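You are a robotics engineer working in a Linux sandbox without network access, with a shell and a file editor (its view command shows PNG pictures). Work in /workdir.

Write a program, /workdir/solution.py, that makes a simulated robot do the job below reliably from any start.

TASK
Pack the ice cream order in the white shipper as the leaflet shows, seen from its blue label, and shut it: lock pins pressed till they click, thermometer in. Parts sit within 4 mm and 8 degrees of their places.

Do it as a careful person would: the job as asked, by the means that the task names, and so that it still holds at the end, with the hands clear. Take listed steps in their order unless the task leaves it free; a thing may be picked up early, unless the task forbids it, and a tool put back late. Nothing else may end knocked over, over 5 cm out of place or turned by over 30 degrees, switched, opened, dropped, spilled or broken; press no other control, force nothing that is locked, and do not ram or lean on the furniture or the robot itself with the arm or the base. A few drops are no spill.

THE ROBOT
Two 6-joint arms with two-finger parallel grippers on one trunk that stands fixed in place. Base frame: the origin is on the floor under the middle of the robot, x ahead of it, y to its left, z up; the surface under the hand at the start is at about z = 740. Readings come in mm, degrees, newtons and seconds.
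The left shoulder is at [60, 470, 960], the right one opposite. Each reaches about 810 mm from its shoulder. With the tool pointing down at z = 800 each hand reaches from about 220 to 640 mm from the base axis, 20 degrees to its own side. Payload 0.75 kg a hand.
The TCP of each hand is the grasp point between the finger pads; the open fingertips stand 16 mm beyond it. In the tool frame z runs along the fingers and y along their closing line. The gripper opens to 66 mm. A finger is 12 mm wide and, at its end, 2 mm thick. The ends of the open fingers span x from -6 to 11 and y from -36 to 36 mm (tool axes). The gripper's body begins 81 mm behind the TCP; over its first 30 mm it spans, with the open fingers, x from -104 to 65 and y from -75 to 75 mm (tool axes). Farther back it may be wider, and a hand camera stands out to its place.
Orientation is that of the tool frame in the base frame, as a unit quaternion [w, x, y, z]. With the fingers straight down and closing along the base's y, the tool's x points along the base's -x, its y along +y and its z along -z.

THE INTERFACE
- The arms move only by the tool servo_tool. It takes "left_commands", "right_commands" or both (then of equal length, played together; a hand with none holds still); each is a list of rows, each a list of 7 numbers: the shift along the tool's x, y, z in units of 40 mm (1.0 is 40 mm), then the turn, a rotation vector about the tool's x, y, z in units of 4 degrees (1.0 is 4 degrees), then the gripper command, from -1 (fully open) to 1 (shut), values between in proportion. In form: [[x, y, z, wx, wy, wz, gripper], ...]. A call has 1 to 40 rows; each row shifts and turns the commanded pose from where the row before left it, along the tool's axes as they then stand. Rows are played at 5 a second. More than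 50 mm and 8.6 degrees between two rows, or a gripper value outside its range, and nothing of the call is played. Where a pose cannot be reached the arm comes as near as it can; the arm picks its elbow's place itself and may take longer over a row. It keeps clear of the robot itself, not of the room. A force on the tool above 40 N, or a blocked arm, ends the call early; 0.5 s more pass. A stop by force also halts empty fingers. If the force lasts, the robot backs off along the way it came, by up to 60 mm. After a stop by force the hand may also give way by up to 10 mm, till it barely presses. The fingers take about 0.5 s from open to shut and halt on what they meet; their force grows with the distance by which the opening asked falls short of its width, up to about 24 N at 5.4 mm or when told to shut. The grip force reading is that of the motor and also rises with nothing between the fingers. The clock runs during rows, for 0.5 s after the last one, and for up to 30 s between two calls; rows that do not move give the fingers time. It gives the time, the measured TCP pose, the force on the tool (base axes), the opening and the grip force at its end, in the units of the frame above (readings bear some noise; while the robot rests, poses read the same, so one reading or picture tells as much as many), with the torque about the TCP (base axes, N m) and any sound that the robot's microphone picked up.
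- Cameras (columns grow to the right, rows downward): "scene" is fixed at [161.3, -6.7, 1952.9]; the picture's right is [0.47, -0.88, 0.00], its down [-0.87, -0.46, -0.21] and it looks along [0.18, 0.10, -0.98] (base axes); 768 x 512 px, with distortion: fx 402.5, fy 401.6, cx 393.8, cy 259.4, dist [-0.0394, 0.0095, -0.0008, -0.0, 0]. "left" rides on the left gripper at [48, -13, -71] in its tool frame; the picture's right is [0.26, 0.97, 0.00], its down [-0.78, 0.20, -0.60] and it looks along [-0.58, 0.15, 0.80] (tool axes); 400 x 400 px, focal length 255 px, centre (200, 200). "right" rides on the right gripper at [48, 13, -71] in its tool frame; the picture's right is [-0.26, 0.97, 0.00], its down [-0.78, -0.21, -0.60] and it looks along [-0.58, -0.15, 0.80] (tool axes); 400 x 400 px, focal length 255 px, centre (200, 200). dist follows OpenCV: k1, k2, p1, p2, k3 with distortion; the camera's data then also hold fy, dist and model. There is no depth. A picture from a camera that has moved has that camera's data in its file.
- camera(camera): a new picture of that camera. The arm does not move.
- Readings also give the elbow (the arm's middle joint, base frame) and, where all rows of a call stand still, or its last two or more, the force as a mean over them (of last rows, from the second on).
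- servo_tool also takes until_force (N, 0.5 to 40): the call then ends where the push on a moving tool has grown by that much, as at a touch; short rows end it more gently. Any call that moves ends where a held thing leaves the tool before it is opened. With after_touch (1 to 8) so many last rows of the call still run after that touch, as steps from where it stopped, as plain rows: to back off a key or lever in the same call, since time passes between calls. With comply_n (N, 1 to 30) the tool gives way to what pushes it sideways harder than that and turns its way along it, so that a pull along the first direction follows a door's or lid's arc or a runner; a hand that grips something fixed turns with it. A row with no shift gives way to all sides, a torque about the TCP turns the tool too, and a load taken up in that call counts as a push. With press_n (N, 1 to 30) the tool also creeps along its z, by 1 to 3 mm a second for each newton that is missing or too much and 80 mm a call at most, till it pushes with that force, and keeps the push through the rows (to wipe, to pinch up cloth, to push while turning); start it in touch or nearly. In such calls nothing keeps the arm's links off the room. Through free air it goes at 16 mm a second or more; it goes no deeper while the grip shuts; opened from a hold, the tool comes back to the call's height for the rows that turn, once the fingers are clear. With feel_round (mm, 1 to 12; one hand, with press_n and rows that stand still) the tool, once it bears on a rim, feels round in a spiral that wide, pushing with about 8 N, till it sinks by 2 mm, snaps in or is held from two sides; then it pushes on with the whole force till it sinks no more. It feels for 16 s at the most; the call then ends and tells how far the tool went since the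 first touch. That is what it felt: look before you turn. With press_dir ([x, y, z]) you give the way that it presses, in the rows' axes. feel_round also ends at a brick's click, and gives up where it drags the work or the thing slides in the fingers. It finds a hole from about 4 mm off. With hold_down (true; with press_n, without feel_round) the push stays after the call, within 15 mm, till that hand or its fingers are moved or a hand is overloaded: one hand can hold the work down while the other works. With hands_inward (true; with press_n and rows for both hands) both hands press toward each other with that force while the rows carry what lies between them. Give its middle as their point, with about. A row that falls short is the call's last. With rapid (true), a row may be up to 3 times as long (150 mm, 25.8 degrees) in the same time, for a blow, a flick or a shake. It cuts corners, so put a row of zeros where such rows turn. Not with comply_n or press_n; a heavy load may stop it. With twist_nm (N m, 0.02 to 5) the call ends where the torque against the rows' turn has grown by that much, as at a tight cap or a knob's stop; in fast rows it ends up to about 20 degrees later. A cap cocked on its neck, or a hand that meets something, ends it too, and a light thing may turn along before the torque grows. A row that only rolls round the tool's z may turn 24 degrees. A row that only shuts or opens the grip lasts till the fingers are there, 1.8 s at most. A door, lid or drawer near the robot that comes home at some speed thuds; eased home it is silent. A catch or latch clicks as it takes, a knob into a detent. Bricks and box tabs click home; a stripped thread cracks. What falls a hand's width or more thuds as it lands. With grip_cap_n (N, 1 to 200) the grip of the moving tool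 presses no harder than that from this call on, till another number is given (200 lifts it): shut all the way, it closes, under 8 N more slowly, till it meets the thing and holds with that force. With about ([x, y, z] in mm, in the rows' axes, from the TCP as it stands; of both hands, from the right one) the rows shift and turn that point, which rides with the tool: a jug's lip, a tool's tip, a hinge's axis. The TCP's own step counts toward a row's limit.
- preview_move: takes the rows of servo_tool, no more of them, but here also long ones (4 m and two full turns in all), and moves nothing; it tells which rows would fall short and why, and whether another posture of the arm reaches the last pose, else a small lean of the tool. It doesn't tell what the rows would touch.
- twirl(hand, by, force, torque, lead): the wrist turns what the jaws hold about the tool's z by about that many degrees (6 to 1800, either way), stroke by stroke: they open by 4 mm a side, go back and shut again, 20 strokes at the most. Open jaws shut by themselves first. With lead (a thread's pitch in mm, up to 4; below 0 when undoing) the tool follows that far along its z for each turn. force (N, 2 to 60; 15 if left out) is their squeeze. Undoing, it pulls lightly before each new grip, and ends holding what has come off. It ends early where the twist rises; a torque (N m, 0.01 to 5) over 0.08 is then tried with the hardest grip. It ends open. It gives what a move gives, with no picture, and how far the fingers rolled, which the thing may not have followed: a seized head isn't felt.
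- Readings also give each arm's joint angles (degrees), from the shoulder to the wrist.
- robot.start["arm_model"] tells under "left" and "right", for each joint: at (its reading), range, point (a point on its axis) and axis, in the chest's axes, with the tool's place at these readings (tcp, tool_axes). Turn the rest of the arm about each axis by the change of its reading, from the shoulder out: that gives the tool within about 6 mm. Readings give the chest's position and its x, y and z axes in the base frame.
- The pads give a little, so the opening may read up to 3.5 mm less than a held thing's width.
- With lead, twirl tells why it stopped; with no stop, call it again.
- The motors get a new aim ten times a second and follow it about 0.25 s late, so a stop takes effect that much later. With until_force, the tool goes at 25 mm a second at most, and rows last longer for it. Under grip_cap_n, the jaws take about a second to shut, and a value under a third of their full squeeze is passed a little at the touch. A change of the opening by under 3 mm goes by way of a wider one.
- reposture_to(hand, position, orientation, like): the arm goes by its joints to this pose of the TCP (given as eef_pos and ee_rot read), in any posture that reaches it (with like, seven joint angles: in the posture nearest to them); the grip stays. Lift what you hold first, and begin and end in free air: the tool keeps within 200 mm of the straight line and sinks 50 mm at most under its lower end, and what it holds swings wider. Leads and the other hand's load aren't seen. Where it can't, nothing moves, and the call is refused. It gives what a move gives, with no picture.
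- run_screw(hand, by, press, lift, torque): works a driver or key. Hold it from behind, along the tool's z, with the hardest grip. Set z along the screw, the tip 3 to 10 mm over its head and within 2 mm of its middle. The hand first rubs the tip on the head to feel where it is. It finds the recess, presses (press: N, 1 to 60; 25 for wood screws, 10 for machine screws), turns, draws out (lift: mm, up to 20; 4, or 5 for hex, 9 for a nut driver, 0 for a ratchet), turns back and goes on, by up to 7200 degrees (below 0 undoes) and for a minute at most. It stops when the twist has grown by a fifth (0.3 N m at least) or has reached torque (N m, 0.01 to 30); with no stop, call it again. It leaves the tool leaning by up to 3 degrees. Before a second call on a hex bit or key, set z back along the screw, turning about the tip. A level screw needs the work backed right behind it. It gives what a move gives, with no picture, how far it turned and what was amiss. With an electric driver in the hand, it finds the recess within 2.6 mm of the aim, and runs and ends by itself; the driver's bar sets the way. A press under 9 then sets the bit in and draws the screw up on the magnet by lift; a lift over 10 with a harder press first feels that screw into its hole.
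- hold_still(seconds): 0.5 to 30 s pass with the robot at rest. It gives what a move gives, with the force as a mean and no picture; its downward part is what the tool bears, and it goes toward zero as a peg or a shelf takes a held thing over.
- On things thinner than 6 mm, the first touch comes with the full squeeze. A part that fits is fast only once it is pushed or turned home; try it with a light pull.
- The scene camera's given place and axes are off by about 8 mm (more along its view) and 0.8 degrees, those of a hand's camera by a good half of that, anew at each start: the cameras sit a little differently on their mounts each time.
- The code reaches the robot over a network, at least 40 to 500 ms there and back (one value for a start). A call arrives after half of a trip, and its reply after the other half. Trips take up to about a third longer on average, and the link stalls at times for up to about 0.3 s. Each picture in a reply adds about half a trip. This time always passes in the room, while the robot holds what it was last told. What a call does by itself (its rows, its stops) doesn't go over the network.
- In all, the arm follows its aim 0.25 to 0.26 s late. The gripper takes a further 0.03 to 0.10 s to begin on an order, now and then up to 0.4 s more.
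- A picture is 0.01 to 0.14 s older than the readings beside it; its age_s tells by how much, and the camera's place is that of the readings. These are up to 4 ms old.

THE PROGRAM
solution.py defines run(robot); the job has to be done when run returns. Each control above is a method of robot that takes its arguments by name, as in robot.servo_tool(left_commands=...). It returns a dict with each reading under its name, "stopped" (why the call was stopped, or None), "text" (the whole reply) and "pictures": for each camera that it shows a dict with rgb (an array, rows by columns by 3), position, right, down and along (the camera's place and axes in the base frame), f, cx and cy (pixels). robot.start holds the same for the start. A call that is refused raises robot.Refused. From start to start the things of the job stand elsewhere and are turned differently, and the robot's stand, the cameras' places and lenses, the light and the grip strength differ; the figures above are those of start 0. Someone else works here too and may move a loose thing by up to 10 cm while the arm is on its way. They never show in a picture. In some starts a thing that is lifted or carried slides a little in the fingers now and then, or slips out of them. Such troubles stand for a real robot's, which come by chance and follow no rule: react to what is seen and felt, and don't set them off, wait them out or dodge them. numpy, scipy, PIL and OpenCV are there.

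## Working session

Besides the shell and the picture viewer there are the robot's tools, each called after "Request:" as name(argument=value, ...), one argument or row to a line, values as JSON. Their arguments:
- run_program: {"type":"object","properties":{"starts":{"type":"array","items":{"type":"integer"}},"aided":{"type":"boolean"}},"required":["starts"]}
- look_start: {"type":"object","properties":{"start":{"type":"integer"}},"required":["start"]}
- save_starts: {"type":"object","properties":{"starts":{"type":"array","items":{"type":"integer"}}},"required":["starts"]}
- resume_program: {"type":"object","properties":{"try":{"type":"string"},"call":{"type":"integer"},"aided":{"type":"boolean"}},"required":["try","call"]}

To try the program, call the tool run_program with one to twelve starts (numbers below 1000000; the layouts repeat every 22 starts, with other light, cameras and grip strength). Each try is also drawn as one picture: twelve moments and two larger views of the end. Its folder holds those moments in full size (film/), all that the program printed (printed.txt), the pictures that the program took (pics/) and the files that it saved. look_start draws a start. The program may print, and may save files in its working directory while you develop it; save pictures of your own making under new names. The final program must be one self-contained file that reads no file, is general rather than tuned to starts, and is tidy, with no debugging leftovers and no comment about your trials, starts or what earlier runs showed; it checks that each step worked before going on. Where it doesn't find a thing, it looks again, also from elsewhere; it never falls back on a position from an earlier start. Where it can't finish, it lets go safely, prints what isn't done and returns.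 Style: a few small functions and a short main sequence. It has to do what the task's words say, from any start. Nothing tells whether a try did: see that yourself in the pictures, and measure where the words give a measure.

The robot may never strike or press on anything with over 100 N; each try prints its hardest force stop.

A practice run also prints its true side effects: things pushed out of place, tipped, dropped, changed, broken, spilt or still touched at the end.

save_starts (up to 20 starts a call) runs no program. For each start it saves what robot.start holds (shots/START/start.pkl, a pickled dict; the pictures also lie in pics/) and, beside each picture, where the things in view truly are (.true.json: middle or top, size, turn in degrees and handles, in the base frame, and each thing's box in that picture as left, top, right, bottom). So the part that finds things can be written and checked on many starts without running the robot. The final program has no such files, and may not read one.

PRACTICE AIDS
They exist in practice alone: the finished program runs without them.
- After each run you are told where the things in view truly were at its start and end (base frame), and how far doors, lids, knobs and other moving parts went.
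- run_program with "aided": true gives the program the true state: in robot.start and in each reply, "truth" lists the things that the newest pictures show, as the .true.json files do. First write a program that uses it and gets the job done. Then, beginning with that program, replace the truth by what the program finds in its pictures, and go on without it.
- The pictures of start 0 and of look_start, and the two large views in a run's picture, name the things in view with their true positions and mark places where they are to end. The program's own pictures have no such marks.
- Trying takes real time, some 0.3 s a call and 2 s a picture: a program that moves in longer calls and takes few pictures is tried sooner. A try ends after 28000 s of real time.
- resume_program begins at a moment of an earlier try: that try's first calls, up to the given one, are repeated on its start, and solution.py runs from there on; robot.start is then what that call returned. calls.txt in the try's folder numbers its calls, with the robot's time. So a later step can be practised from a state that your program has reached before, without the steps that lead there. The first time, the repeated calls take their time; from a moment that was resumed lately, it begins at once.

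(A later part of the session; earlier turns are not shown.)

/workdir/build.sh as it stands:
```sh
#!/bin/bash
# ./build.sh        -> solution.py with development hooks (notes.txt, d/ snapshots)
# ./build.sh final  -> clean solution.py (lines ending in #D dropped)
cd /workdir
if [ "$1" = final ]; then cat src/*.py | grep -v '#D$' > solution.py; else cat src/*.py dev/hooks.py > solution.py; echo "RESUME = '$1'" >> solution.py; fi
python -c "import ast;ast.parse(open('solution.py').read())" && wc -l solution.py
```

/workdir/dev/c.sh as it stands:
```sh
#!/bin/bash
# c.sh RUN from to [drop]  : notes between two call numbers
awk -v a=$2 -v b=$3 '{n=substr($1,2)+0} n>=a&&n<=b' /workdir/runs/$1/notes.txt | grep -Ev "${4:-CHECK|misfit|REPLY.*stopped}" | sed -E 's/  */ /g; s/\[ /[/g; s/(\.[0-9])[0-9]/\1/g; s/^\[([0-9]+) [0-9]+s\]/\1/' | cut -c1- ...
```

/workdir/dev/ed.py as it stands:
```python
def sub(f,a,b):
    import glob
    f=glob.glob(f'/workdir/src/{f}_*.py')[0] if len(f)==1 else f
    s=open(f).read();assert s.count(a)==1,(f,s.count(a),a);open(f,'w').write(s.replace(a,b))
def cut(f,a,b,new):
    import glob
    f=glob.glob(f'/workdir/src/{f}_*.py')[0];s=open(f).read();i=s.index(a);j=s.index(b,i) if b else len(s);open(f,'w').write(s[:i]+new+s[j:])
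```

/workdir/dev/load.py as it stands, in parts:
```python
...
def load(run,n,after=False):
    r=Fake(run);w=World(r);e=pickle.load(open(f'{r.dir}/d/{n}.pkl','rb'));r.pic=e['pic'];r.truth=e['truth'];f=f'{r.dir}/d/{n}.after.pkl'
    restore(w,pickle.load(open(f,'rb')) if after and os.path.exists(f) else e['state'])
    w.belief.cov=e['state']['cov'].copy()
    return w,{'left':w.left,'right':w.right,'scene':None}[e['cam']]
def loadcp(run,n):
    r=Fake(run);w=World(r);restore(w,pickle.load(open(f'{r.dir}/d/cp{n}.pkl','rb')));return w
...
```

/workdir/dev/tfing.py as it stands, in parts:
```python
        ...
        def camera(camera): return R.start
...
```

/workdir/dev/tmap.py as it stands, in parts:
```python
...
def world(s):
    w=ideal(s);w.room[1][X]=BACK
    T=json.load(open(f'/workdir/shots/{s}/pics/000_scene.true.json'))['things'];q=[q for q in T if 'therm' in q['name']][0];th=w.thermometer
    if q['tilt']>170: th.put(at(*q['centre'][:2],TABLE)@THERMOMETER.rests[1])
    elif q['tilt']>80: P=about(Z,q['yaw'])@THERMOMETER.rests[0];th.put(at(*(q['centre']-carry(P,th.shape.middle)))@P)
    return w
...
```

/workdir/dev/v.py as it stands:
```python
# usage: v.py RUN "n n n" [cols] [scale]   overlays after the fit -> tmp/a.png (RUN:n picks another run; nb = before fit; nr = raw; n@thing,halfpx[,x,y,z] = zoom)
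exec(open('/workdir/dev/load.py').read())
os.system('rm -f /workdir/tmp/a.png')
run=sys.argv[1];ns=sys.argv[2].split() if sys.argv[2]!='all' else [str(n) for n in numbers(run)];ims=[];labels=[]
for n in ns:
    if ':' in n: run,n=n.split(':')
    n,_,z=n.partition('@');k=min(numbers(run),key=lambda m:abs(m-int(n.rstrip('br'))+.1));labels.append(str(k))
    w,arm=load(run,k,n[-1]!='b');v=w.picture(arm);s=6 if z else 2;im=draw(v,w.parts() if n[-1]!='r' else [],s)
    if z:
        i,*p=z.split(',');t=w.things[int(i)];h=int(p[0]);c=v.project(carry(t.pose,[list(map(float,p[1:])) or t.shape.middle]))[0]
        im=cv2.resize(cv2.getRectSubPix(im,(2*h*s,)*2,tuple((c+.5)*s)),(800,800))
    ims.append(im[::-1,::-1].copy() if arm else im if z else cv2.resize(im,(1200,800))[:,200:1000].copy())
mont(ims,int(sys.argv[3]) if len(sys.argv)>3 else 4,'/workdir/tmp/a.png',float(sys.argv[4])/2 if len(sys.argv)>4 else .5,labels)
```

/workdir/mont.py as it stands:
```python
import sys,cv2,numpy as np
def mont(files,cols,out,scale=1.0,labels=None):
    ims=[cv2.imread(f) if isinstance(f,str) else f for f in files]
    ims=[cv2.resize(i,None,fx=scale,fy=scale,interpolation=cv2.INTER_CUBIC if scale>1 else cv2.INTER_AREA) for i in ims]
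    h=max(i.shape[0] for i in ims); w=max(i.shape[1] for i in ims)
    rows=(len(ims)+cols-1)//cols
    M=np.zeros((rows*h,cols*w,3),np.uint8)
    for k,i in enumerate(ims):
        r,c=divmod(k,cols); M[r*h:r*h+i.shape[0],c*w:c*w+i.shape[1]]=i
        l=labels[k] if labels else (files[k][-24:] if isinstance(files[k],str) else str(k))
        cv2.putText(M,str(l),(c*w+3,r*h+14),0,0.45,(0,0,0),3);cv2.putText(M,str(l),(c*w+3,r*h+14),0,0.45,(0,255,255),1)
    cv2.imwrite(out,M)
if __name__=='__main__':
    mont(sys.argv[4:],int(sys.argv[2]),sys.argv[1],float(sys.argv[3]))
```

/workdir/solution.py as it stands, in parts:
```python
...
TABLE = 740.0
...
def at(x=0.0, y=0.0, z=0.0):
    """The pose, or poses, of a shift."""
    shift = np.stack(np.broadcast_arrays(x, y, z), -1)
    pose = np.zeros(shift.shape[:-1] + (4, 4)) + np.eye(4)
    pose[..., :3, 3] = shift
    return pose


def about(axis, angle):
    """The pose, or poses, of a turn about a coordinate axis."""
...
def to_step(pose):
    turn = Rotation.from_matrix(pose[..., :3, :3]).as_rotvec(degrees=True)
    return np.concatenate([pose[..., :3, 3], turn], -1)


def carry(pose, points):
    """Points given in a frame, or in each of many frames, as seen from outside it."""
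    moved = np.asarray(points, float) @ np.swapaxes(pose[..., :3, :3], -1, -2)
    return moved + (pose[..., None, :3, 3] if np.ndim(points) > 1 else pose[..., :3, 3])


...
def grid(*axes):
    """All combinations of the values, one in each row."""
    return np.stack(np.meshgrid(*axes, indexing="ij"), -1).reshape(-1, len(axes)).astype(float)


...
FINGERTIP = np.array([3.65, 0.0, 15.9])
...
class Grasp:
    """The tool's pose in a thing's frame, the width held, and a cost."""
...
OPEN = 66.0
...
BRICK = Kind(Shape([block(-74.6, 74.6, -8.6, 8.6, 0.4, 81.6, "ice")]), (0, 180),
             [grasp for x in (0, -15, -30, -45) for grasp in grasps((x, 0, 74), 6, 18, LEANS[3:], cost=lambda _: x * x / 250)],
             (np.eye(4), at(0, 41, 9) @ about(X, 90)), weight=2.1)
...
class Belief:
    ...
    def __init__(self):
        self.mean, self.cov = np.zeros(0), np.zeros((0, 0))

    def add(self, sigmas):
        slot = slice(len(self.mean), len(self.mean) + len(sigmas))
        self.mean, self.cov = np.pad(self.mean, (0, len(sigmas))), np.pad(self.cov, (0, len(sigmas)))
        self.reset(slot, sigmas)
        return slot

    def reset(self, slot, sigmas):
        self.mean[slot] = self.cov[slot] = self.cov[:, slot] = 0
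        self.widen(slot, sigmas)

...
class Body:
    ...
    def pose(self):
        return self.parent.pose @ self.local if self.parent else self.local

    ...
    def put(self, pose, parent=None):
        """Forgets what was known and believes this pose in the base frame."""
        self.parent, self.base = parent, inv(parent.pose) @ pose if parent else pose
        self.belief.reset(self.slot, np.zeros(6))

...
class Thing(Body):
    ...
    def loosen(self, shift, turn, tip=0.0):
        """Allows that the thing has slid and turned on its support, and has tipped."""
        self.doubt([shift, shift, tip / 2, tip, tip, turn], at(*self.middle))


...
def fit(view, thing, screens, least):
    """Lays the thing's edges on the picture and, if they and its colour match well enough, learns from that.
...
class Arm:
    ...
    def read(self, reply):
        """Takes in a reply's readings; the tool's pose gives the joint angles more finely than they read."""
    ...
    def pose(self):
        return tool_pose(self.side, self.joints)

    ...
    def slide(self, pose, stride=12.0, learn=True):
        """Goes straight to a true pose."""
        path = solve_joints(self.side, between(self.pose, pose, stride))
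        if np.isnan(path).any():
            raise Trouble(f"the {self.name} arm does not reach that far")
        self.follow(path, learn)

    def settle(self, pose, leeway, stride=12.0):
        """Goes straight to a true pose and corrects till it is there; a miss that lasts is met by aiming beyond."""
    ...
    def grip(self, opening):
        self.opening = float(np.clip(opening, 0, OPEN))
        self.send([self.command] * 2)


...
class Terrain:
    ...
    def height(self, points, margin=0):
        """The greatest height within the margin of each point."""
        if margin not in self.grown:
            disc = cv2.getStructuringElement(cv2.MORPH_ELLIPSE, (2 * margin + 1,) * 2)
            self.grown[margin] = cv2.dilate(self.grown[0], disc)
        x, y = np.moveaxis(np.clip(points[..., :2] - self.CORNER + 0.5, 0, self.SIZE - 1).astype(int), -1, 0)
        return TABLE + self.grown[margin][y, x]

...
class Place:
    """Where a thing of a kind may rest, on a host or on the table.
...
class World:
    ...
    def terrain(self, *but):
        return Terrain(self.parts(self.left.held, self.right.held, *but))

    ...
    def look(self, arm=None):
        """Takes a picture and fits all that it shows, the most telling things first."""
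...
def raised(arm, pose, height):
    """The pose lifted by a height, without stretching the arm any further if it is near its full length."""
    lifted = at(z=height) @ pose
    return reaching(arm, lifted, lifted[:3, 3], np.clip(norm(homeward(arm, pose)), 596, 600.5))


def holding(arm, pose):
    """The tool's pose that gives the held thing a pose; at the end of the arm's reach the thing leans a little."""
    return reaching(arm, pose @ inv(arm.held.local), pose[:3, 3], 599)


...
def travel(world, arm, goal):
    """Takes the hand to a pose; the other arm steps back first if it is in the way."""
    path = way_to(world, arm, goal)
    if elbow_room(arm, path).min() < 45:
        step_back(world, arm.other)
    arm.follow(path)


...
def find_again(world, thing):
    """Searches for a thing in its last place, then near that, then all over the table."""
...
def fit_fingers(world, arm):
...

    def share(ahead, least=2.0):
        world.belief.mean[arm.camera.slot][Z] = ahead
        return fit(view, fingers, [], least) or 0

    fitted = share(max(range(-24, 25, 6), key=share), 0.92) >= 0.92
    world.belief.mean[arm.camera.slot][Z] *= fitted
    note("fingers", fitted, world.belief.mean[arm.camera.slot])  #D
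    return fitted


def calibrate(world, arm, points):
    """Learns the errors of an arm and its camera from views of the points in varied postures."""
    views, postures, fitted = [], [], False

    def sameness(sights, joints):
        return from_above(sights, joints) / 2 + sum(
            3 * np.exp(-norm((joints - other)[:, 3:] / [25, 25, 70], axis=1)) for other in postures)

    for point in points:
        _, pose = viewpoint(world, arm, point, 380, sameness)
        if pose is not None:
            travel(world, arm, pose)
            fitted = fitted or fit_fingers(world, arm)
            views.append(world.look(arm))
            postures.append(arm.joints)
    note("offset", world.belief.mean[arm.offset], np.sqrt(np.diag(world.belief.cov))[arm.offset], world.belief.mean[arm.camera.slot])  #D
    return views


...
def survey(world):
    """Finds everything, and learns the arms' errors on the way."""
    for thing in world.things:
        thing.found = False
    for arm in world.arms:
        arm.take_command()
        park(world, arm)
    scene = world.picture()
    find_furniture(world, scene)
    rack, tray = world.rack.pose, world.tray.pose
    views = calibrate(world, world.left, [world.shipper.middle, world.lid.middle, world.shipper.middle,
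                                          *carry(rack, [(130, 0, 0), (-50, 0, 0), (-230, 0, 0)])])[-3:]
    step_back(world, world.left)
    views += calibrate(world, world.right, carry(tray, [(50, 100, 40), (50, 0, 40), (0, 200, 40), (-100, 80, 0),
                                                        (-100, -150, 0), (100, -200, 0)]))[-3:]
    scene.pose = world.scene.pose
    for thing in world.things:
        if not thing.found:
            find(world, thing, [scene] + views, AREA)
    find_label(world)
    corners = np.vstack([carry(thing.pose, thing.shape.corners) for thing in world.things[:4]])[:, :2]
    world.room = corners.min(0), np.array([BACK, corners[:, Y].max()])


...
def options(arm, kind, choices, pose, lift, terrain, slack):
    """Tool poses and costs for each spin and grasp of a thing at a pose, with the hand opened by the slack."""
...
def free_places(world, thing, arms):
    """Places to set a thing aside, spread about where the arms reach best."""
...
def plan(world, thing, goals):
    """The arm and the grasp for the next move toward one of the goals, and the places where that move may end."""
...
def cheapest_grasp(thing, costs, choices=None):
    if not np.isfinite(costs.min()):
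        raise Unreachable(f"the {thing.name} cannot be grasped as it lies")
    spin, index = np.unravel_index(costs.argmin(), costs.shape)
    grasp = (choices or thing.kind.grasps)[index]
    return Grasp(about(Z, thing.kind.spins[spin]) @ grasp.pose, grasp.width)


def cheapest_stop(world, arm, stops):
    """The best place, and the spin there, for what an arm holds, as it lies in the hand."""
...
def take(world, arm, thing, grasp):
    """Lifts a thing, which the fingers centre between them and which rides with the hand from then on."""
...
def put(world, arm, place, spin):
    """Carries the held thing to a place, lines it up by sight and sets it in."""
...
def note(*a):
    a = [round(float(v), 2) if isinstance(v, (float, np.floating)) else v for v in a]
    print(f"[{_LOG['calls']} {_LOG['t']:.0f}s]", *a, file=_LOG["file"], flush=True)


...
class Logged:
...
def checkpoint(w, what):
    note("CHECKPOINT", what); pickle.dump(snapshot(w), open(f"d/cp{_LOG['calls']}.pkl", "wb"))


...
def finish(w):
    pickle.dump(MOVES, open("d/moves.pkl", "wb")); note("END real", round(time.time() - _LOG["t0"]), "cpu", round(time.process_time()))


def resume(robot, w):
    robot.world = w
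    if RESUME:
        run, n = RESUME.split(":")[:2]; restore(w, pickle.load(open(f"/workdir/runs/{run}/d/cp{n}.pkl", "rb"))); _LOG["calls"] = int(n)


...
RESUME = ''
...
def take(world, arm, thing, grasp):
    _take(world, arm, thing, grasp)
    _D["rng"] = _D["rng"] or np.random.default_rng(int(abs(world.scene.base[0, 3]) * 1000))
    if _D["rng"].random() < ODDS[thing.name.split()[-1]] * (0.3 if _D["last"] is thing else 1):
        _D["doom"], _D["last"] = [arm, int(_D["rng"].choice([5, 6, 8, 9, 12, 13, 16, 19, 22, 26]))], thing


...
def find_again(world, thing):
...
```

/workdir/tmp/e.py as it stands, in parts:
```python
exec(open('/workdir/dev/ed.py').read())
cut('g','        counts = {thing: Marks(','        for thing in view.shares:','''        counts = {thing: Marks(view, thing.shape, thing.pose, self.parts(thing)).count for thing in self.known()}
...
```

```bash
cd /workdir && ls runs/030_start85/d/cp7* runs/030_start85/d/cp8* | xargs -n1 basename | tr '\n' ' '; cat > dev/e_pinch.py <<'E'


def pinches(depth=9.2, angle=45):
    return [Grasp(at(x, s * 8.6, 81.6) @ about(X, -s * angle) @ about(Y, 180 - lean) @ at(*[0, 0, depth] - FINGERTIP), 2 * depth, x * x / 250)
            for s in BOTH for x in (0,) for lean in (-20, 0, 20)]


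def run(robot):
    robot = Logged(robot); world = World(robot); resume(robot, world)
    t = world.things[9]; G = pinches()
    costs = {arm: options(arm, BRICK, G, t.pose, 30, world.terrain(t), 10)[1] for arm in world.arms}
    arm = min(costs, key=lambda a: costs[a].min()); note(arm.name, costs[arm]); g = cheapest_grasp(t, costs[arm], G)
    arm.opening = 30
    travel(world, arm, t.pose @ g.pose @ at(z=-60)); t.loosen(2, 1, 1); world.look(arm)
    arm.slide(t.pose @ g.pose @ at(z=-25)); t.loosen(1, 1, 1); world.look(arm)
    arm.settle(t.pose @ g.pose, 1.0, 8); world.look(arm); note("at", to_step(inv(t.pose @ g.pose) @ arm.pose))
    for o in (22, 17, 13):
        arm.grip(o); t.loosen(2, 1, 3); world.look(arm); note("width", o, arm.width, to_step(inv(t.pose @ g.pose) @ arm.pose))
    s = np.sign(t.pose[Z, Y]); hinge = t.pose @ at(0, -s * 8.6, 0.4); tool, P = arm.pose, t.pose
    for a in (10, 25, 45, 70, 90):
        M = hinge @ about(X, -s * a) @ inv(hinge); arm.slide(M @ tool, 5); world.look(arm)
        note("turned", a, arm.width, [(q["centre"], q["tilt"]) for q in robot.truth if "brick" in q["name"]])
        if arm.width < 13.5: break
    finish(world)
E
./build.sh 030_start85:848 && cat dev/e_pinch.py >> solution.py && cat > tmp/t4.py <<'E'
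exec(open('/workdir/dev/load.py').read());exec(open('/workdir/dev/e_pinch.py').read())
w=loadcp('030_start85',848);t=w.things[9];print(t.pose)
for arm in w.arms: print(options(arm, BRICK, pinches(), t.pose, 30, w.terrain(t), 10)[1],options(None, BRICK, pinches(), t.pose, 30, w.terrain(t), 10)[1])
E
python tmp/t4.py
```

```text
cp735.pkl cp736.pkl cp746.pkl cp761.pkl cp771.pkl cp780.pkl cp800.pkl cp847.pkl cp848.pkl cp853.pkl cp863.pkl cp880.pkl 2167 solution.py
[[  0.21   0.     0.98 461.11]
 [  0.98  -0.07  -0.21 -50.85]
 [  0.06   1.    -0.02 763.1 ]
 [  0.     0.     0.     1.  ]]
[[inf inf inf inf inf inf]
 [inf inf inf inf inf inf]] [[inf 3.2 inf inf inf inf]
 [inf inf inf inf 3.2 9.2]]
[[inf inf inf inf inf inf]
 [inf inf inf inf inf inf]] [[inf 3.2 inf inf inf inf]
 [inf inf inf inf 3.2 9.2]]
```

```bash
cd /workdir && sed -i 's/    t = world.things\[9\]; G = pinches()/    t = world.things[9]; G = pinches(); t.put(t.pose @ at(z=82) @ about(Y, 180)); t.loosen(2, 1, 2)/' dev/e_pinch.py && sed -i 's/print(t.pose)/t.put(t.pose @ at(z=82) @ about(Y, 180))/' tmp/t4.py && python tmp/t4.py && ./build.sh 030_start85:848 && cat dev/e_pinch.py >> solution.py; python dev/v.py 030_start85 "759 761 763r" 3 0.9
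```

```text
[[ inf 1.94  inf  inf  inf  inf]
 [ inf  inf  inf  inf 4.19  inf]] [[inf  0. inf inf inf inf]
 [inf inf inf inf  1. inf]]
[[ inf 3.16  inf  inf  inf  inf]
 [ inf  inf  inf  inf 2.98  inf]] [[inf  0. inf inf inf inf]
 [inf inf inf inf  1. inf]]
2167 solution.py
```

View /workdir/tmp/a.png

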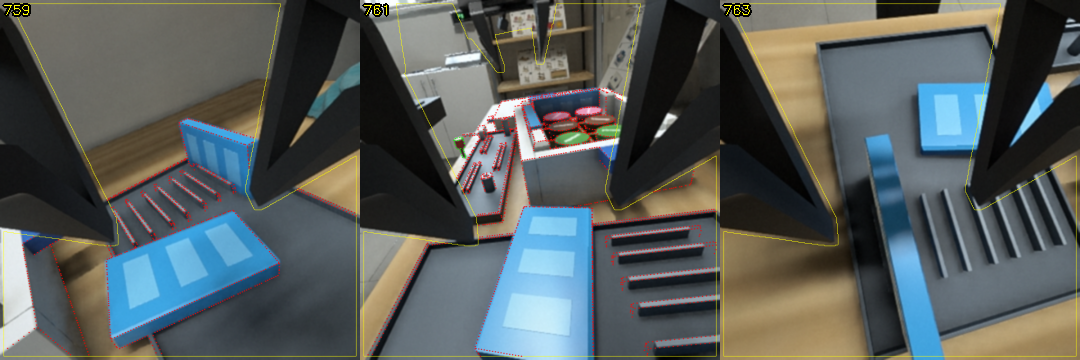

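```bash
cd /workdir && python - <<'E'
s=open('dev/e_pinch.py').read()
a=s.index('    t = world.things[9]');b=s.index('    costs = {arm')
s=s[:a]+'''    t = world.things[7]; G = pinches()
    if not RESUME:
        survey(world)
        places = free_places(world, t, [world.right]); ter = world.terrain(t)
        places = [p for p in places if any(ter.height(carry(p.pose, grid(range(-70, 71, 10), range(0, s * 90, s * 10), [0])), 3).max() < p.pose[Z, 3] + 1 for s in BOTH)] or places
        arm, grasp, stops = plan(world, t, places); take(world, arm, t, grasp); p, spin = cheapest_stop(world, arm, dict.fromkeys(places, 0))
        s = min(BOTH, key=lambda s: ter.height(carry(p.pose, grid(range(-70, 71, 10), range(0, s * 90, s * 10), [0])), 3).max())
        travel(world, arm, holding(arm, at(z=30) @ p.pose @ spin)); arm.slide(holding(arm, at(z=4) @ p.pose @ about(X, -s * 25) @ spin)); arm.grip(OPEN); arm.held = None
        arm.slide(raised(arm, arm.pose, 60)); t.put(t.pose); t.found = False; find_again(world, t); checkpoint(world, "flat")
    G += [Grasp(at(z=82) @ about(Y, 180) @ g.pose, g.width) for g in G]
    note(t.pose)
'''+s[b:]
open('dev/e_pinch.py','w').write(s)
E
python - <<'E'
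exec(open('/workdir/dev/ed.py').read())
sub('d','''        self.mean, self.cov = np.zeros(0), np.zeros((0, 0))

    def add(self, sigmas):
        slot = slice(len(self.mean), len(self.mean) + len(sigmas))
        self.mean, self.cov = np.pad(self.mean, (0, len(sigmas))), np.pad(self.cov, (0, len(sigmas)))
        self.reset(slot, sigmas)
        return slot
''','''        self.mean, self.cov, self.sigmas = np.zeros(0), np.zeros((0, 0)), []

    def add(self, sigmas):
        slot = slice(len(self.mean), len(self.mean) + len(sigmas))
        self.mean, self.cov = np.pad(self.mean, (0, len(sigmas))), np.pad(self.cov, (0, len(sigmas)))
        self.sigmas.append((slot, sigmas))
        self.reset(slot, sigmas)
        return slot

    def forget(self):
        for slot, sigmas in self.sigmas:
            self.reset(slot, sigmas)
''')
cut('i','    def share(ahead, least=2.0):','def calibrate','''    def share(ahead, least=2.0):
        belief.mean = prior + ties * (ahead - prior[depth])
        return fit(view, fingers, [], least) or 0

    belief, depth = world.belief, arm.camera.slot.start + Z
    prior, ties = belief.mean, belief.cov[depth] / belief.cov[depth, depth]
    fitted = share(max(range(-24, 25, 6), key=share), 0.92) >= 0.92
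    belief.mean = belief.mean if fitted else prior
    note("fingers", fitted, world.belief.mean[arm.camera.slot])  #D
    return fitted


''')
sub('i','''    """Finds everything, and learns the arms' errors on the way."""
''','''    """Finds everything, and learns the arms' errors on the way."""
    world.belief.forget()
''')
E
./build.sh && cat dev/e_pinch.py >> solution.py
```

```text
2175 solution.py
```

Request:
run_program(
  starts=[95,13,6],
  aided=true,
)

```text
start 95: the program crashed; ended at 255 s after 81 calls; force stops 0; side effects: none; picture: runs/031_start95/film.png
truly, at the start (base frame, mm): insulated shipper middle [528.0, 278.0, 788.0], turned -93.0 degrees; shipper lid middle [475.0, 618.0, 768.0], turned 1.0 degrees; slim ice brick middle [549.0, 10.0, 789.0], turned 0.0 degrees; slim ice brick middle [549.0, -40.0, 789.0], turned 0.0 degrees; slim ice brick middle [549.0, -90.0, 789.0], turned 0.0 degrees; slim ice brick middle [549.0, -140.0, 789.0], turned 0.0 degrees; strawberry ice cream cup middle [323.0, -249.0, 766.0], turned -180.0 degrees; strawberry ice cream cup middle [340.0, -110.0, 774.0], turned -3.0 degrees; chocolate ice cream cup middle [629.0, -270.0, 766.0], turned -143.0 degrees; chocolate ice cream cup middle [419.0, 10.0, 774.0], turned -90.0 degrees; pistachio ice cream cup middle [341.0, 10.0, 774.0], turned -40.0 degrees; pistachio ice cream cup middle [425.0, -110.0, 774.0], turned 97.0 degrees; long card divider middle [356.0, 290.0, 768.0], turned -90.0 degrees; short card divider middle [314.0, 368.0, 768.0], turned -90.0 degrees; short card divider middle [314.0, 212.0, 768.0], turned -90.0 degrees; dial thermometer middle [359.0, 422.0, 778.0], turned -90.0 degrees
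truly, at the end (base frame, mm): insulated shipper middle [528.0, 278.0, 788.0], turned -93.0 degrees; shipper lid middle [454.0, 621.0, 768.0], turned 2.0 degrees; slim ice brick middle [678.0, 547.0, 749.0], turned 84.0 degrees; slim ice brick middle [549.0, -40.0, 789.0], turned 0.0 degrees; slim ice brick middle [549.0, -90.0, 789.0], turned 0.0 degrees; slim ice brick middle [549.0, -140.0, 789.0], turned 0.0 degrees; strawberry ice cream cup middle [323.0, -249.0, 766.0], turned -180.0 degrees; strawberry ice cream cup middle [340.0, -110.0, 774.0], turned -3.0 degrees; chocolate ice cream cup middle [629.0, -270.0, 766.0], turned -143.0 degrees; chocolate ice cream cup middle [419.0, 10.0, 774.0], turned -90.0 degrees; pistachio ice cream cup middle [341.0, 10.0, 774.0], turned -40.0 degrees; pistachio ice cream cup middle [425.0, -110.0, 774.0], turned 97.0 degrees; long card divider middle [356.0, 290.0, 768.0], turned -90.0 degrees; short card divider middle [314.0, 368.0, 768.0], turned -90.0 degrees; short card divider middle [314.0, 212.0, 768.0], turned -90.0 degrees; dial thermometer middle [359.0, 422.0, 778.0], turned -90.0 degrees
Traceback (most recent call last):
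  File "solution.py", line 2197, in run
    arm = min(costs, key=lambda a: costs[a].min()); note(arm.name, costs[arm]); g = cheapest_grasp(t, costs[arm], G)
                                                                                    ~~~~~~~~~~~~~~^^^^^^^^^^^^^^^^^^
  File "solution.py", line 1554, in cheapest_grasp
    raise Unreachable(f"the {thing.name} cannot be grasped as it lies")
<run_path>.Unreachable: the ice brick cannot be grasped as it lies

start 13: the program crashed; ended at 285 s after 88 calls; force stops 0; side effects: none; picture: runs/031_start13/film.png
truly, at the start (base frame, mm): insulated shipper middle [535.0, 262.0, 788.0], turned -93.0 degrees; shipper lid middle [477.0, 649.0, 768.0], turned 7.0 degrees; slim ice brick middle [549.0, 10.0, 789.0], turned 0.0 degrees; slim ice brick middle [549.0, -40.0, 789.0], turned 0.0 degrees; slim ice brick middle [549.0, -90.0, 789.0], turned 0.0 degrees; slim ice brick middle [549.0, -140.0, 789.0], turned 0.0 degrees; strawberry ice cream cup middle [277.0, -203.0, 766.0], turned 94.0 degrees; strawberry ice cream cup middle [596.0, -259.0, 766.0], turned 38.0 degrees; chocolate ice cream cup middle [455.0, -214.0, 766.0], turned 16.0 degrees; chocolate ice cream cup middle [419.0, 10.0, 774.0], turned -90.0 degrees; pistachio ice cream cup middle [341.0, 10.0, 774.0], turned -40.0 degrees; pistachio ice cream cup middle [424.0, -103.0, 774.0], turned -62.0 degrees; long card divider middle [356.0, 290.0, 768.0], turned -90.0 degrees; short card divider middle [314.0, 368.0, 768.0], turned -90.0 degrees; short card divider middle [314.0, 212.0, 768.0], turned -90.0 degrees; dial thermometer middle [359.0, 422.0, 778.0], turned -90.0 degrees
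truly, at the end (base frame, mm): insulated shipper middle [535.0, 262.0, 788.0], turned -93.0 degrees; shipper lid middle [474.0, 649.0, 768.0], turned 6.0 degrees; slim ice brick middle [677.0, 566.0, 749.0], turned 88.0 degrees; slim ice brick middle [549.0, -40.0, 789.0], turned 0.0 degrees; slim ice brick middle [549.0, -90.0, 789.0], turned 0.0 degrees; slim ice brick middle [549.0, -140.0, 789.0], turned 0.0 degrees; strawberry ice cream cup middle [277.0, -203.0, 766.0], turned 94.0 degrees; strawberry ice cream cup middle [596.0, -259.0, 766.0], turned 38.0 degrees; chocolate ice cream cup middle [455.0, -214.0, 766.0], turned 16.0 degrees; chocolate ice cream cup middle [419.0, 10.0, 774.0], turned -90.0 degrees; pistachio ice cream cup middle [341.0, 10.0, 774.0], turned -40.0 degrees; pistachio ice cream cup middle [424.0, -103.0, 774.0], turned -62.0 degrees; long card divider middle [356.0, 290.0, 768.0], turned -90.0 degrees; short card divider middle [314.0, 368.0, 768.0], turned -90.0 degrees; short card divider middle [314.0, 212.0, 768.0], turned -90.0 degrees; lock pin middle [266.0, 31.0, 763.0], turned 90.0 degrees
Traceback (most recent call last):
  File "solution.py", line 2197, in run
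    arm = min(costs, key=lambda a: costs[a].min()); note(arm.name, costs[arm]); g = cheapest_grasp(t, costs[arm], G)
                                                                                    ~~~~~~~~~~~~~~^^^^^^^^^^^^^^^^^^
  File "solution.py", line 1554, in cheapest_grasp
    raise Unreachable(f"the {thing.name} cannot be grasped as it lies")
<run_path>.Unreachable: the ice brick cannot be grasped as it lies

start 6: the program crashed; ended at 202 s after 63 calls; force stops 0; side effects: none; picture: runs/031_start6/film.png
truly, at the start (base frame, mm): insulated shipper middle [617.0, 314.0, 788.0], turned -93.0 degrees; shipper lid middle [522.0, 674.0, 768.0], turned -4.0 degrees; slim ice brick middle [599.0, 60.0, 789.0], turned 0.0 degrees; slim ice brick middle [599.0, 10.0, 789.0], turned 0.0 degrees; slim ice brick middle [599.0, -40.0, 789.0], turned 0.0 degrees; slim ice brick middle [599.0, -90.0, 789.0], turned 0.0 degrees; strawberry ice cream cup middle [486.0, -196.0, 766.0], turned 170.0 degrees; strawberry ice cream cup middle [469.0, -90.0, 774.0], turned -115.0 degrees; chocolate ice cream cup middle [391.0, -90.0, 774.0], turned -65.0 degrees; chocolate ice cream cup middle [469.0, 60.0, 774.0], turned -90.0 degrees; pistachio ice cream cup middle [391.0, 60.0, 774.0], turned -40.0 degrees; pistachio ice cream cup middle [469.0, -15.0, 774.0], turned -65.0 degrees; long card divider middle [406.0, 340.0, 768.0], turned -90.0 degrees; short card divider middle [364.0, 418.0, 768.0], turned -90.0 degrees; short card divider middle [364.0, 262.0, 768.0], turned -90.0 degrees; dial thermometer middle [468.0, 479.0, 769.0], turned 154.0 degrees
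truly, at the end (base frame, mm): insulated shipper middle [617.0, 314.0, 788.0], turned -93.0 degrees; shipper lid middle [522.0, 674.0, 768.0], turned -4.0 degrees; slim ice brick middle [599.0, 60.0, 789.0], turned 0.0 degrees; slim ice brick middle [599.0, 10.0, 789.0], turned 0.0 degrees; slim ice brick middle [599.0, -40.0, 789.0], turned 0.0 degrees; slim ice brick middle [599.0, -90.0, 789.0], turned 0.0 degrees; strawberry ice cream cup middle [486.0, -196.0, 766.0], turned 170.0 degrees; strawberry ice cream cup middle [469.0, -90.0, 774.0], turned -115.0 degrees; chocolate ice cream cup middle [391.0, -90.0, 774.0], turned -65.0 degrees; chocolate ice cream cup middle [469.0, 60.0, 774.0], turned -90.0 degrees; pistachio ice cream cup middle [391.0, 60.0, 774.0], turned -40.0 degrees; pistachio ice cream cup middle [469.0, -15.0, 774.0], turned -65.0 degrees; long card divider middle [406.0, 340.0, 768.0], turned -90.0 degrees; short card divider middle [364.0, 418.0, 768.0], turned -90.0 degrees; short card divider middle [364.0, 262.0, 768.0], turned -90.0 degrees; dial thermometer middle [489.0, 522.0, 769.0], turned 155.0 degrees
Traceback (most recent call last):
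  File "solution.py", line 2190, in run
    arm, grasp, stops = plan(world, t, places); take(world, arm, t, grasp); p, spin = cheapest_stop(world, arm, dict.fromkeys(places, 0))
                        ~~~~^^^^^^^^^^^^^^^^^^
  File "solution.py", line 1549, in plan
    return arm, cheapest_grasp(thing, starts[arm] + ends[arm]), stops
                ~~~~~~~~~~~~~~^^^^^^^^^^^^^^^^^^^^^^^^^^^^^^^^
  File "solution.py", line 1554, in cheapest_grasp
    raise Unreachable(f"the {thing.name} cannot be grasped as it lies")
<run_path>.Unreachable: the ice brick cannot be grasped as it lies
```

```bash
cd /workdir && python - <<'E'
s=open('dev/e_pinch.py').read()
a=s.index('        places = [p for p');b=s.index('        arm, grasp, stops')
s=s[:a]+'        places = [Place(BRICK, None, at(440, -330, TABLE) @ about(Z, 24), 0)]\n'+s[b:]
s=s.replace('world.things[7]','world.things[10]')
open('dev/e_pinch.py','w').write(s)
E
./build.sh && cat dev/e_pinch.py >> solution.py; dev/c.sh 031_start95 6 34 "CHECK|misfit|candid" 70 | cut -c1-125
```

```text
2175 solution.py
7 fingers True [-2.2 5.2 -7.6 -0.2 0.1 -0.3]
8 look L sh0:97 dira2:90 li1:99 lodi4:100
10 look L li1:99 sh0:77 dira2:99
12 look L sh0:95 dira2:97 brtr3:90 icbr7:93 lodi4:97 icbr8:96 icbr9:95 icbr10:86 shdi5:93 shdi6:90
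14 look L dira2:97 brtr3:87 lodi4:95 sh0:99 shdi6:89 shdi5:91 icbr10:74 icbr9:94
16 look L dira2:96 sh0:98 lodi4:97 shdi6:97 li1:100 shdi5:93
18 look L sh0:85 dira2:86 li1:98 shdi5:70 lodi4:65
18 offset [-0.1 0.3 -0.5 -3.5 -0.9 3.3] [0.4 0.1 0.1 0.0 0.1 0.1] [-2.4 5.2 -7.7 -0.2 0.2 -0.3]
21 fingers True [-1.1 -2.6 0.9 0.3 -0.0 -0.0]
22 look R sh0:76 brtr3:74 icbr8:95 icbr10:93 icbr9:93 icbr7:94
24 look R brtr3:52! icbr7:91 icbr8:99 icbr9:100 icbr10:99
26 look R sh0:88 dira2:92 brtr3:43! li1:89 lodi4:85 shdi5:77 icbr7:98 shdi6:85
28 look R dira2:87 sh0:90 brtr3:75 lodi4:88 shdi6:100 icbr7:95 shdi5:95 icbr8:78
30 look R brtr3:72 dira2:83 sh0:85 icbr10:97 icbr9:92 lodi4:81 shdi6:79 icbr8:92 shdi5:72 icbr7:76
32 look R brtr3:79 icbr10:94 icbr7:100 icbr8:100 icbr9:99
32 offset [-1.5 -0.2 0.0 2.7 1.0 -0.5] [0.0 0.1 0.2 0.0 0.1 0.1] [-1.6 -2.2 0.9 0.6 0.2 -0.0]
34 look L brtr3:94 stcu11:99 icbr10:83 icbr8:65
```

Request:
run_program(
  starts=[6],
  aided=true,
)

```text
start 6: the program crashed; ended at 266 s after 90 calls; force stops 0; side effects: staff tee is still touched; picture: runs/032_start6/film.png
truly, at the start (base frame, mm): insulated shipper middle [617.0, 314.0, 788.0], turned -93.0 degrees; shipper lid middle [522.0, 674.0, 768.0], turned -4.0 degrees; slim ice brick middle [599.0, 60.0, 789.0], turned 0.0 degrees; slim ice brick middle [599.0, 10.0, 789.0], turned 0.0 degrees; slim ice brick middle [599.0, -40.0, 789.0], turned 0.0 degrees; slim ice brick middle [599.0, -90.0, 789.0], turned 0.0 degrees; strawberry ice cream cup middle [486.0, -196.0, 766.0], turned 170.0 degrees; strawberry ice cream cup middle [469.0, -90.0, 774.0], turned -115.0 degrees; chocolate ice cream cup middle [391.0, -90.0, 774.0], turned -65.0 degrees; chocolate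 ice cream cup middle [469.0, 60.0, 774.0], turned -90.0 degrees; pistachio ice cream cup middle [391.0, 60.0, 774.0], turned -40.0 degrees; pistachio ice cream cup middle [469.0, -15.0, 774.0], turned -65.0 degrees; long card divider middle [406.0, 340.0, 768.0], turned -90.0 degrees; short card divider middle [364.0, 418.0, 768.0], turned -90.0 degrees; short card divider middle [364.0, 262.0, 768.0], turned -90.0 degrees; dial thermometer middle [468.0, 479.0, 769.0], turned 154.0 degrees
truly, at the end (base frame, mm): insulated shipper middle [617.0, 314.0, 788.0], turned -93.0 degrees; shipper lid middle [522.0, 674.0, 768.0], turned -4.0 degrees; slim ice brick middle [599.0, 60.0, 789.0], turned 0.0 degrees; slim ice brick middle [599.0, 10.0, 789.0], turned 0.0 degrees; slim ice brick middle [599.0, -40.0, 789.0], turned 0.0 degrees; slim ice brick middle [420.0, -280.0, 749.0], turned 27.0 degrees; strawberry ice cream cup middle [487.0, -195.0, 766.0], turned 169.0 degrees; strawberry ice cream cup middle [469.0, -90.0, 774.0], turned -115.0 degrees; chocolate ice cream cup middle [391.0, -90.0, 774.0], turned -65.0 degrees; chocolate ice cream cup middle [469.0, 60.0, 774.0], turned -90.0 degrees; pistachio ice cream cup middle [391.0, 60.0, 774.0], turned -40.0 degrees; pistachio ice cream cup middle [469.0, -15.0, 774.0], turned -65.0 degrees; long card divider middle [406.0, 340.0, 768.0], turned -90.0 degrees; short card divider middle [364.0, 418.0, 768.0], turned -90.0 degrees; short card divider middle [364.0, 262.0, 768.0], turned -90.0 degrees; dial thermometer middle [468.0, 479.0, 769.0], turned 154.0 degrees
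Traceback (most recent call last):
  File "solution.py", line 2201, in run
    arm.settle(t.pose @ g.pose, 1.0, 8); world.look(arm); note("at", to_step(inv(t.pose @ g.pose) @ arm.pose))
    ~~~~~~~~~~^^^^^^^^^^^^^^^^^^^^^^^^^
  File "solution.py", line 920, in settle
    raise Trouble(f"something is in the {self.name} hand's way")
<run_path>.Trouble: something is in the right hand's way
```

```bash
cd /workdir && dev/c.sh 032_start6 70 100 "misfit" 30 | cut -c1-150; python dev/v.py 032_start6 "5 83 87" 3 0.9
```

```text
74 look R icbr10:66 stcu11:87 brtr3:100
76 look R icbr10:20! dira2:89 brtr3:84 sh0:83 stcu12:98 chcu13:97 li1:81 picu15:89 picu16:92 stcu11:93 icbr7:83 lodi4:56 lopi18:100 chcu14:90 icbr8:86
78 look R brtr3:88 dira2:92 stcu11:77 icbr7:78 chcu14:89 chcu13:88 picu16:91 picu15:88 stcu12:93 icbr8:89 icbr9:96 lopi18:94 sh0:100
80 look R brtr3:64 sh0:64 dira2:83 icbr9:97 icbr8:96 li1:90 icbr7:97 stcu11:82 chcu13:96 stcu12:96 picu15:92 picu16:92 lodi4:84 chcu14:83 th19:86 shdi
80 candidates ice brick (0.5, array([428., -290., 749.]), 90) (0.5, array([427., -290., 751.]), 94) (0.4, array([420., -283., 775.]), 43) [74, 76, 78,
82 look R brtr3:87 sh0:75 icbr10:63 icbr9:98 icbr8:94 icbr7:94 stcu11:96 dira2:78 stcu12:97 picu16:90 chcu14:100 li1:97 th19:93 lopi18:100 chcu13:100 
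84 look R icbr10:67 brtr3:92 stcu11:87 lopi18:100 icbr9:94
84 CHECKPOINT flat
84 [[-0.9 -0.0 -0.4 444.0]
84 right [[inf inf inf inf inf inf inf 1.9 11.9 inf inf inf]
86 look R icbr10:49! brtr3:95 stcu12:100 chcu13:94 stcu11:100 icbr8:92 icbr9:97 lopi18:96 picu16:97 icbr7:86 dira2:100
88 look R icbr10:48! brtr3:90 stcu12:99 stcu11:100 icbr8:89 chcu13:100 lopi18:100 picu16:67
```

View /workdir/tmp/a.png

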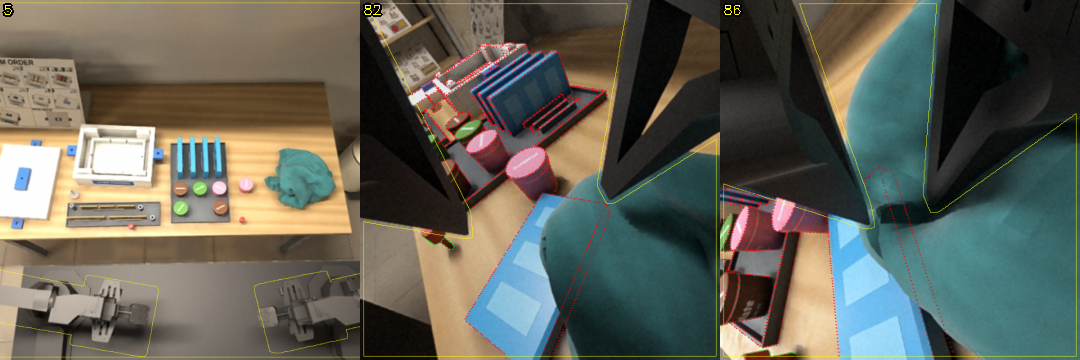

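```bash
cd /workdir; ls; wc -l src/*.py; cat build.sh
```

```text
build.sh
dev
mont.py
old
pics
runs
shots
solution.py
src
start0
tmp
  126 src/a_geometry.py
  219 src/b_shapes.py
   81 src/c_kinds.py
   89 src/d_belief.py
  267 src/e_vision.py
  160 src/f_arm.py
  137 src/g_world.py
  145 src/h_moves.py
  225 src/i_find.py
  123 src/j_plan.py
  257 src/k_skills.py
  129 src/l_drag.py
  116 src/z_main.py
 2074 total
#!/bin/bash
# ./build.sh        -> solution.py with development hooks (notes.txt, d/ snapshots)
# ./build.sh final  -> clean solution.py (lines ending in #D dropped)
cd /workdir
if [ "$1" = final ]; then cat src/*.py | grep -v '#D$' > solution.py; else cat src/*.py dev/hooks.py > solution.py; echo "RESUME = '$1'" >> solution.py; fi
python -c "import ast;ast.parse(open('solution.py').read())" && wc -l solution.py
```

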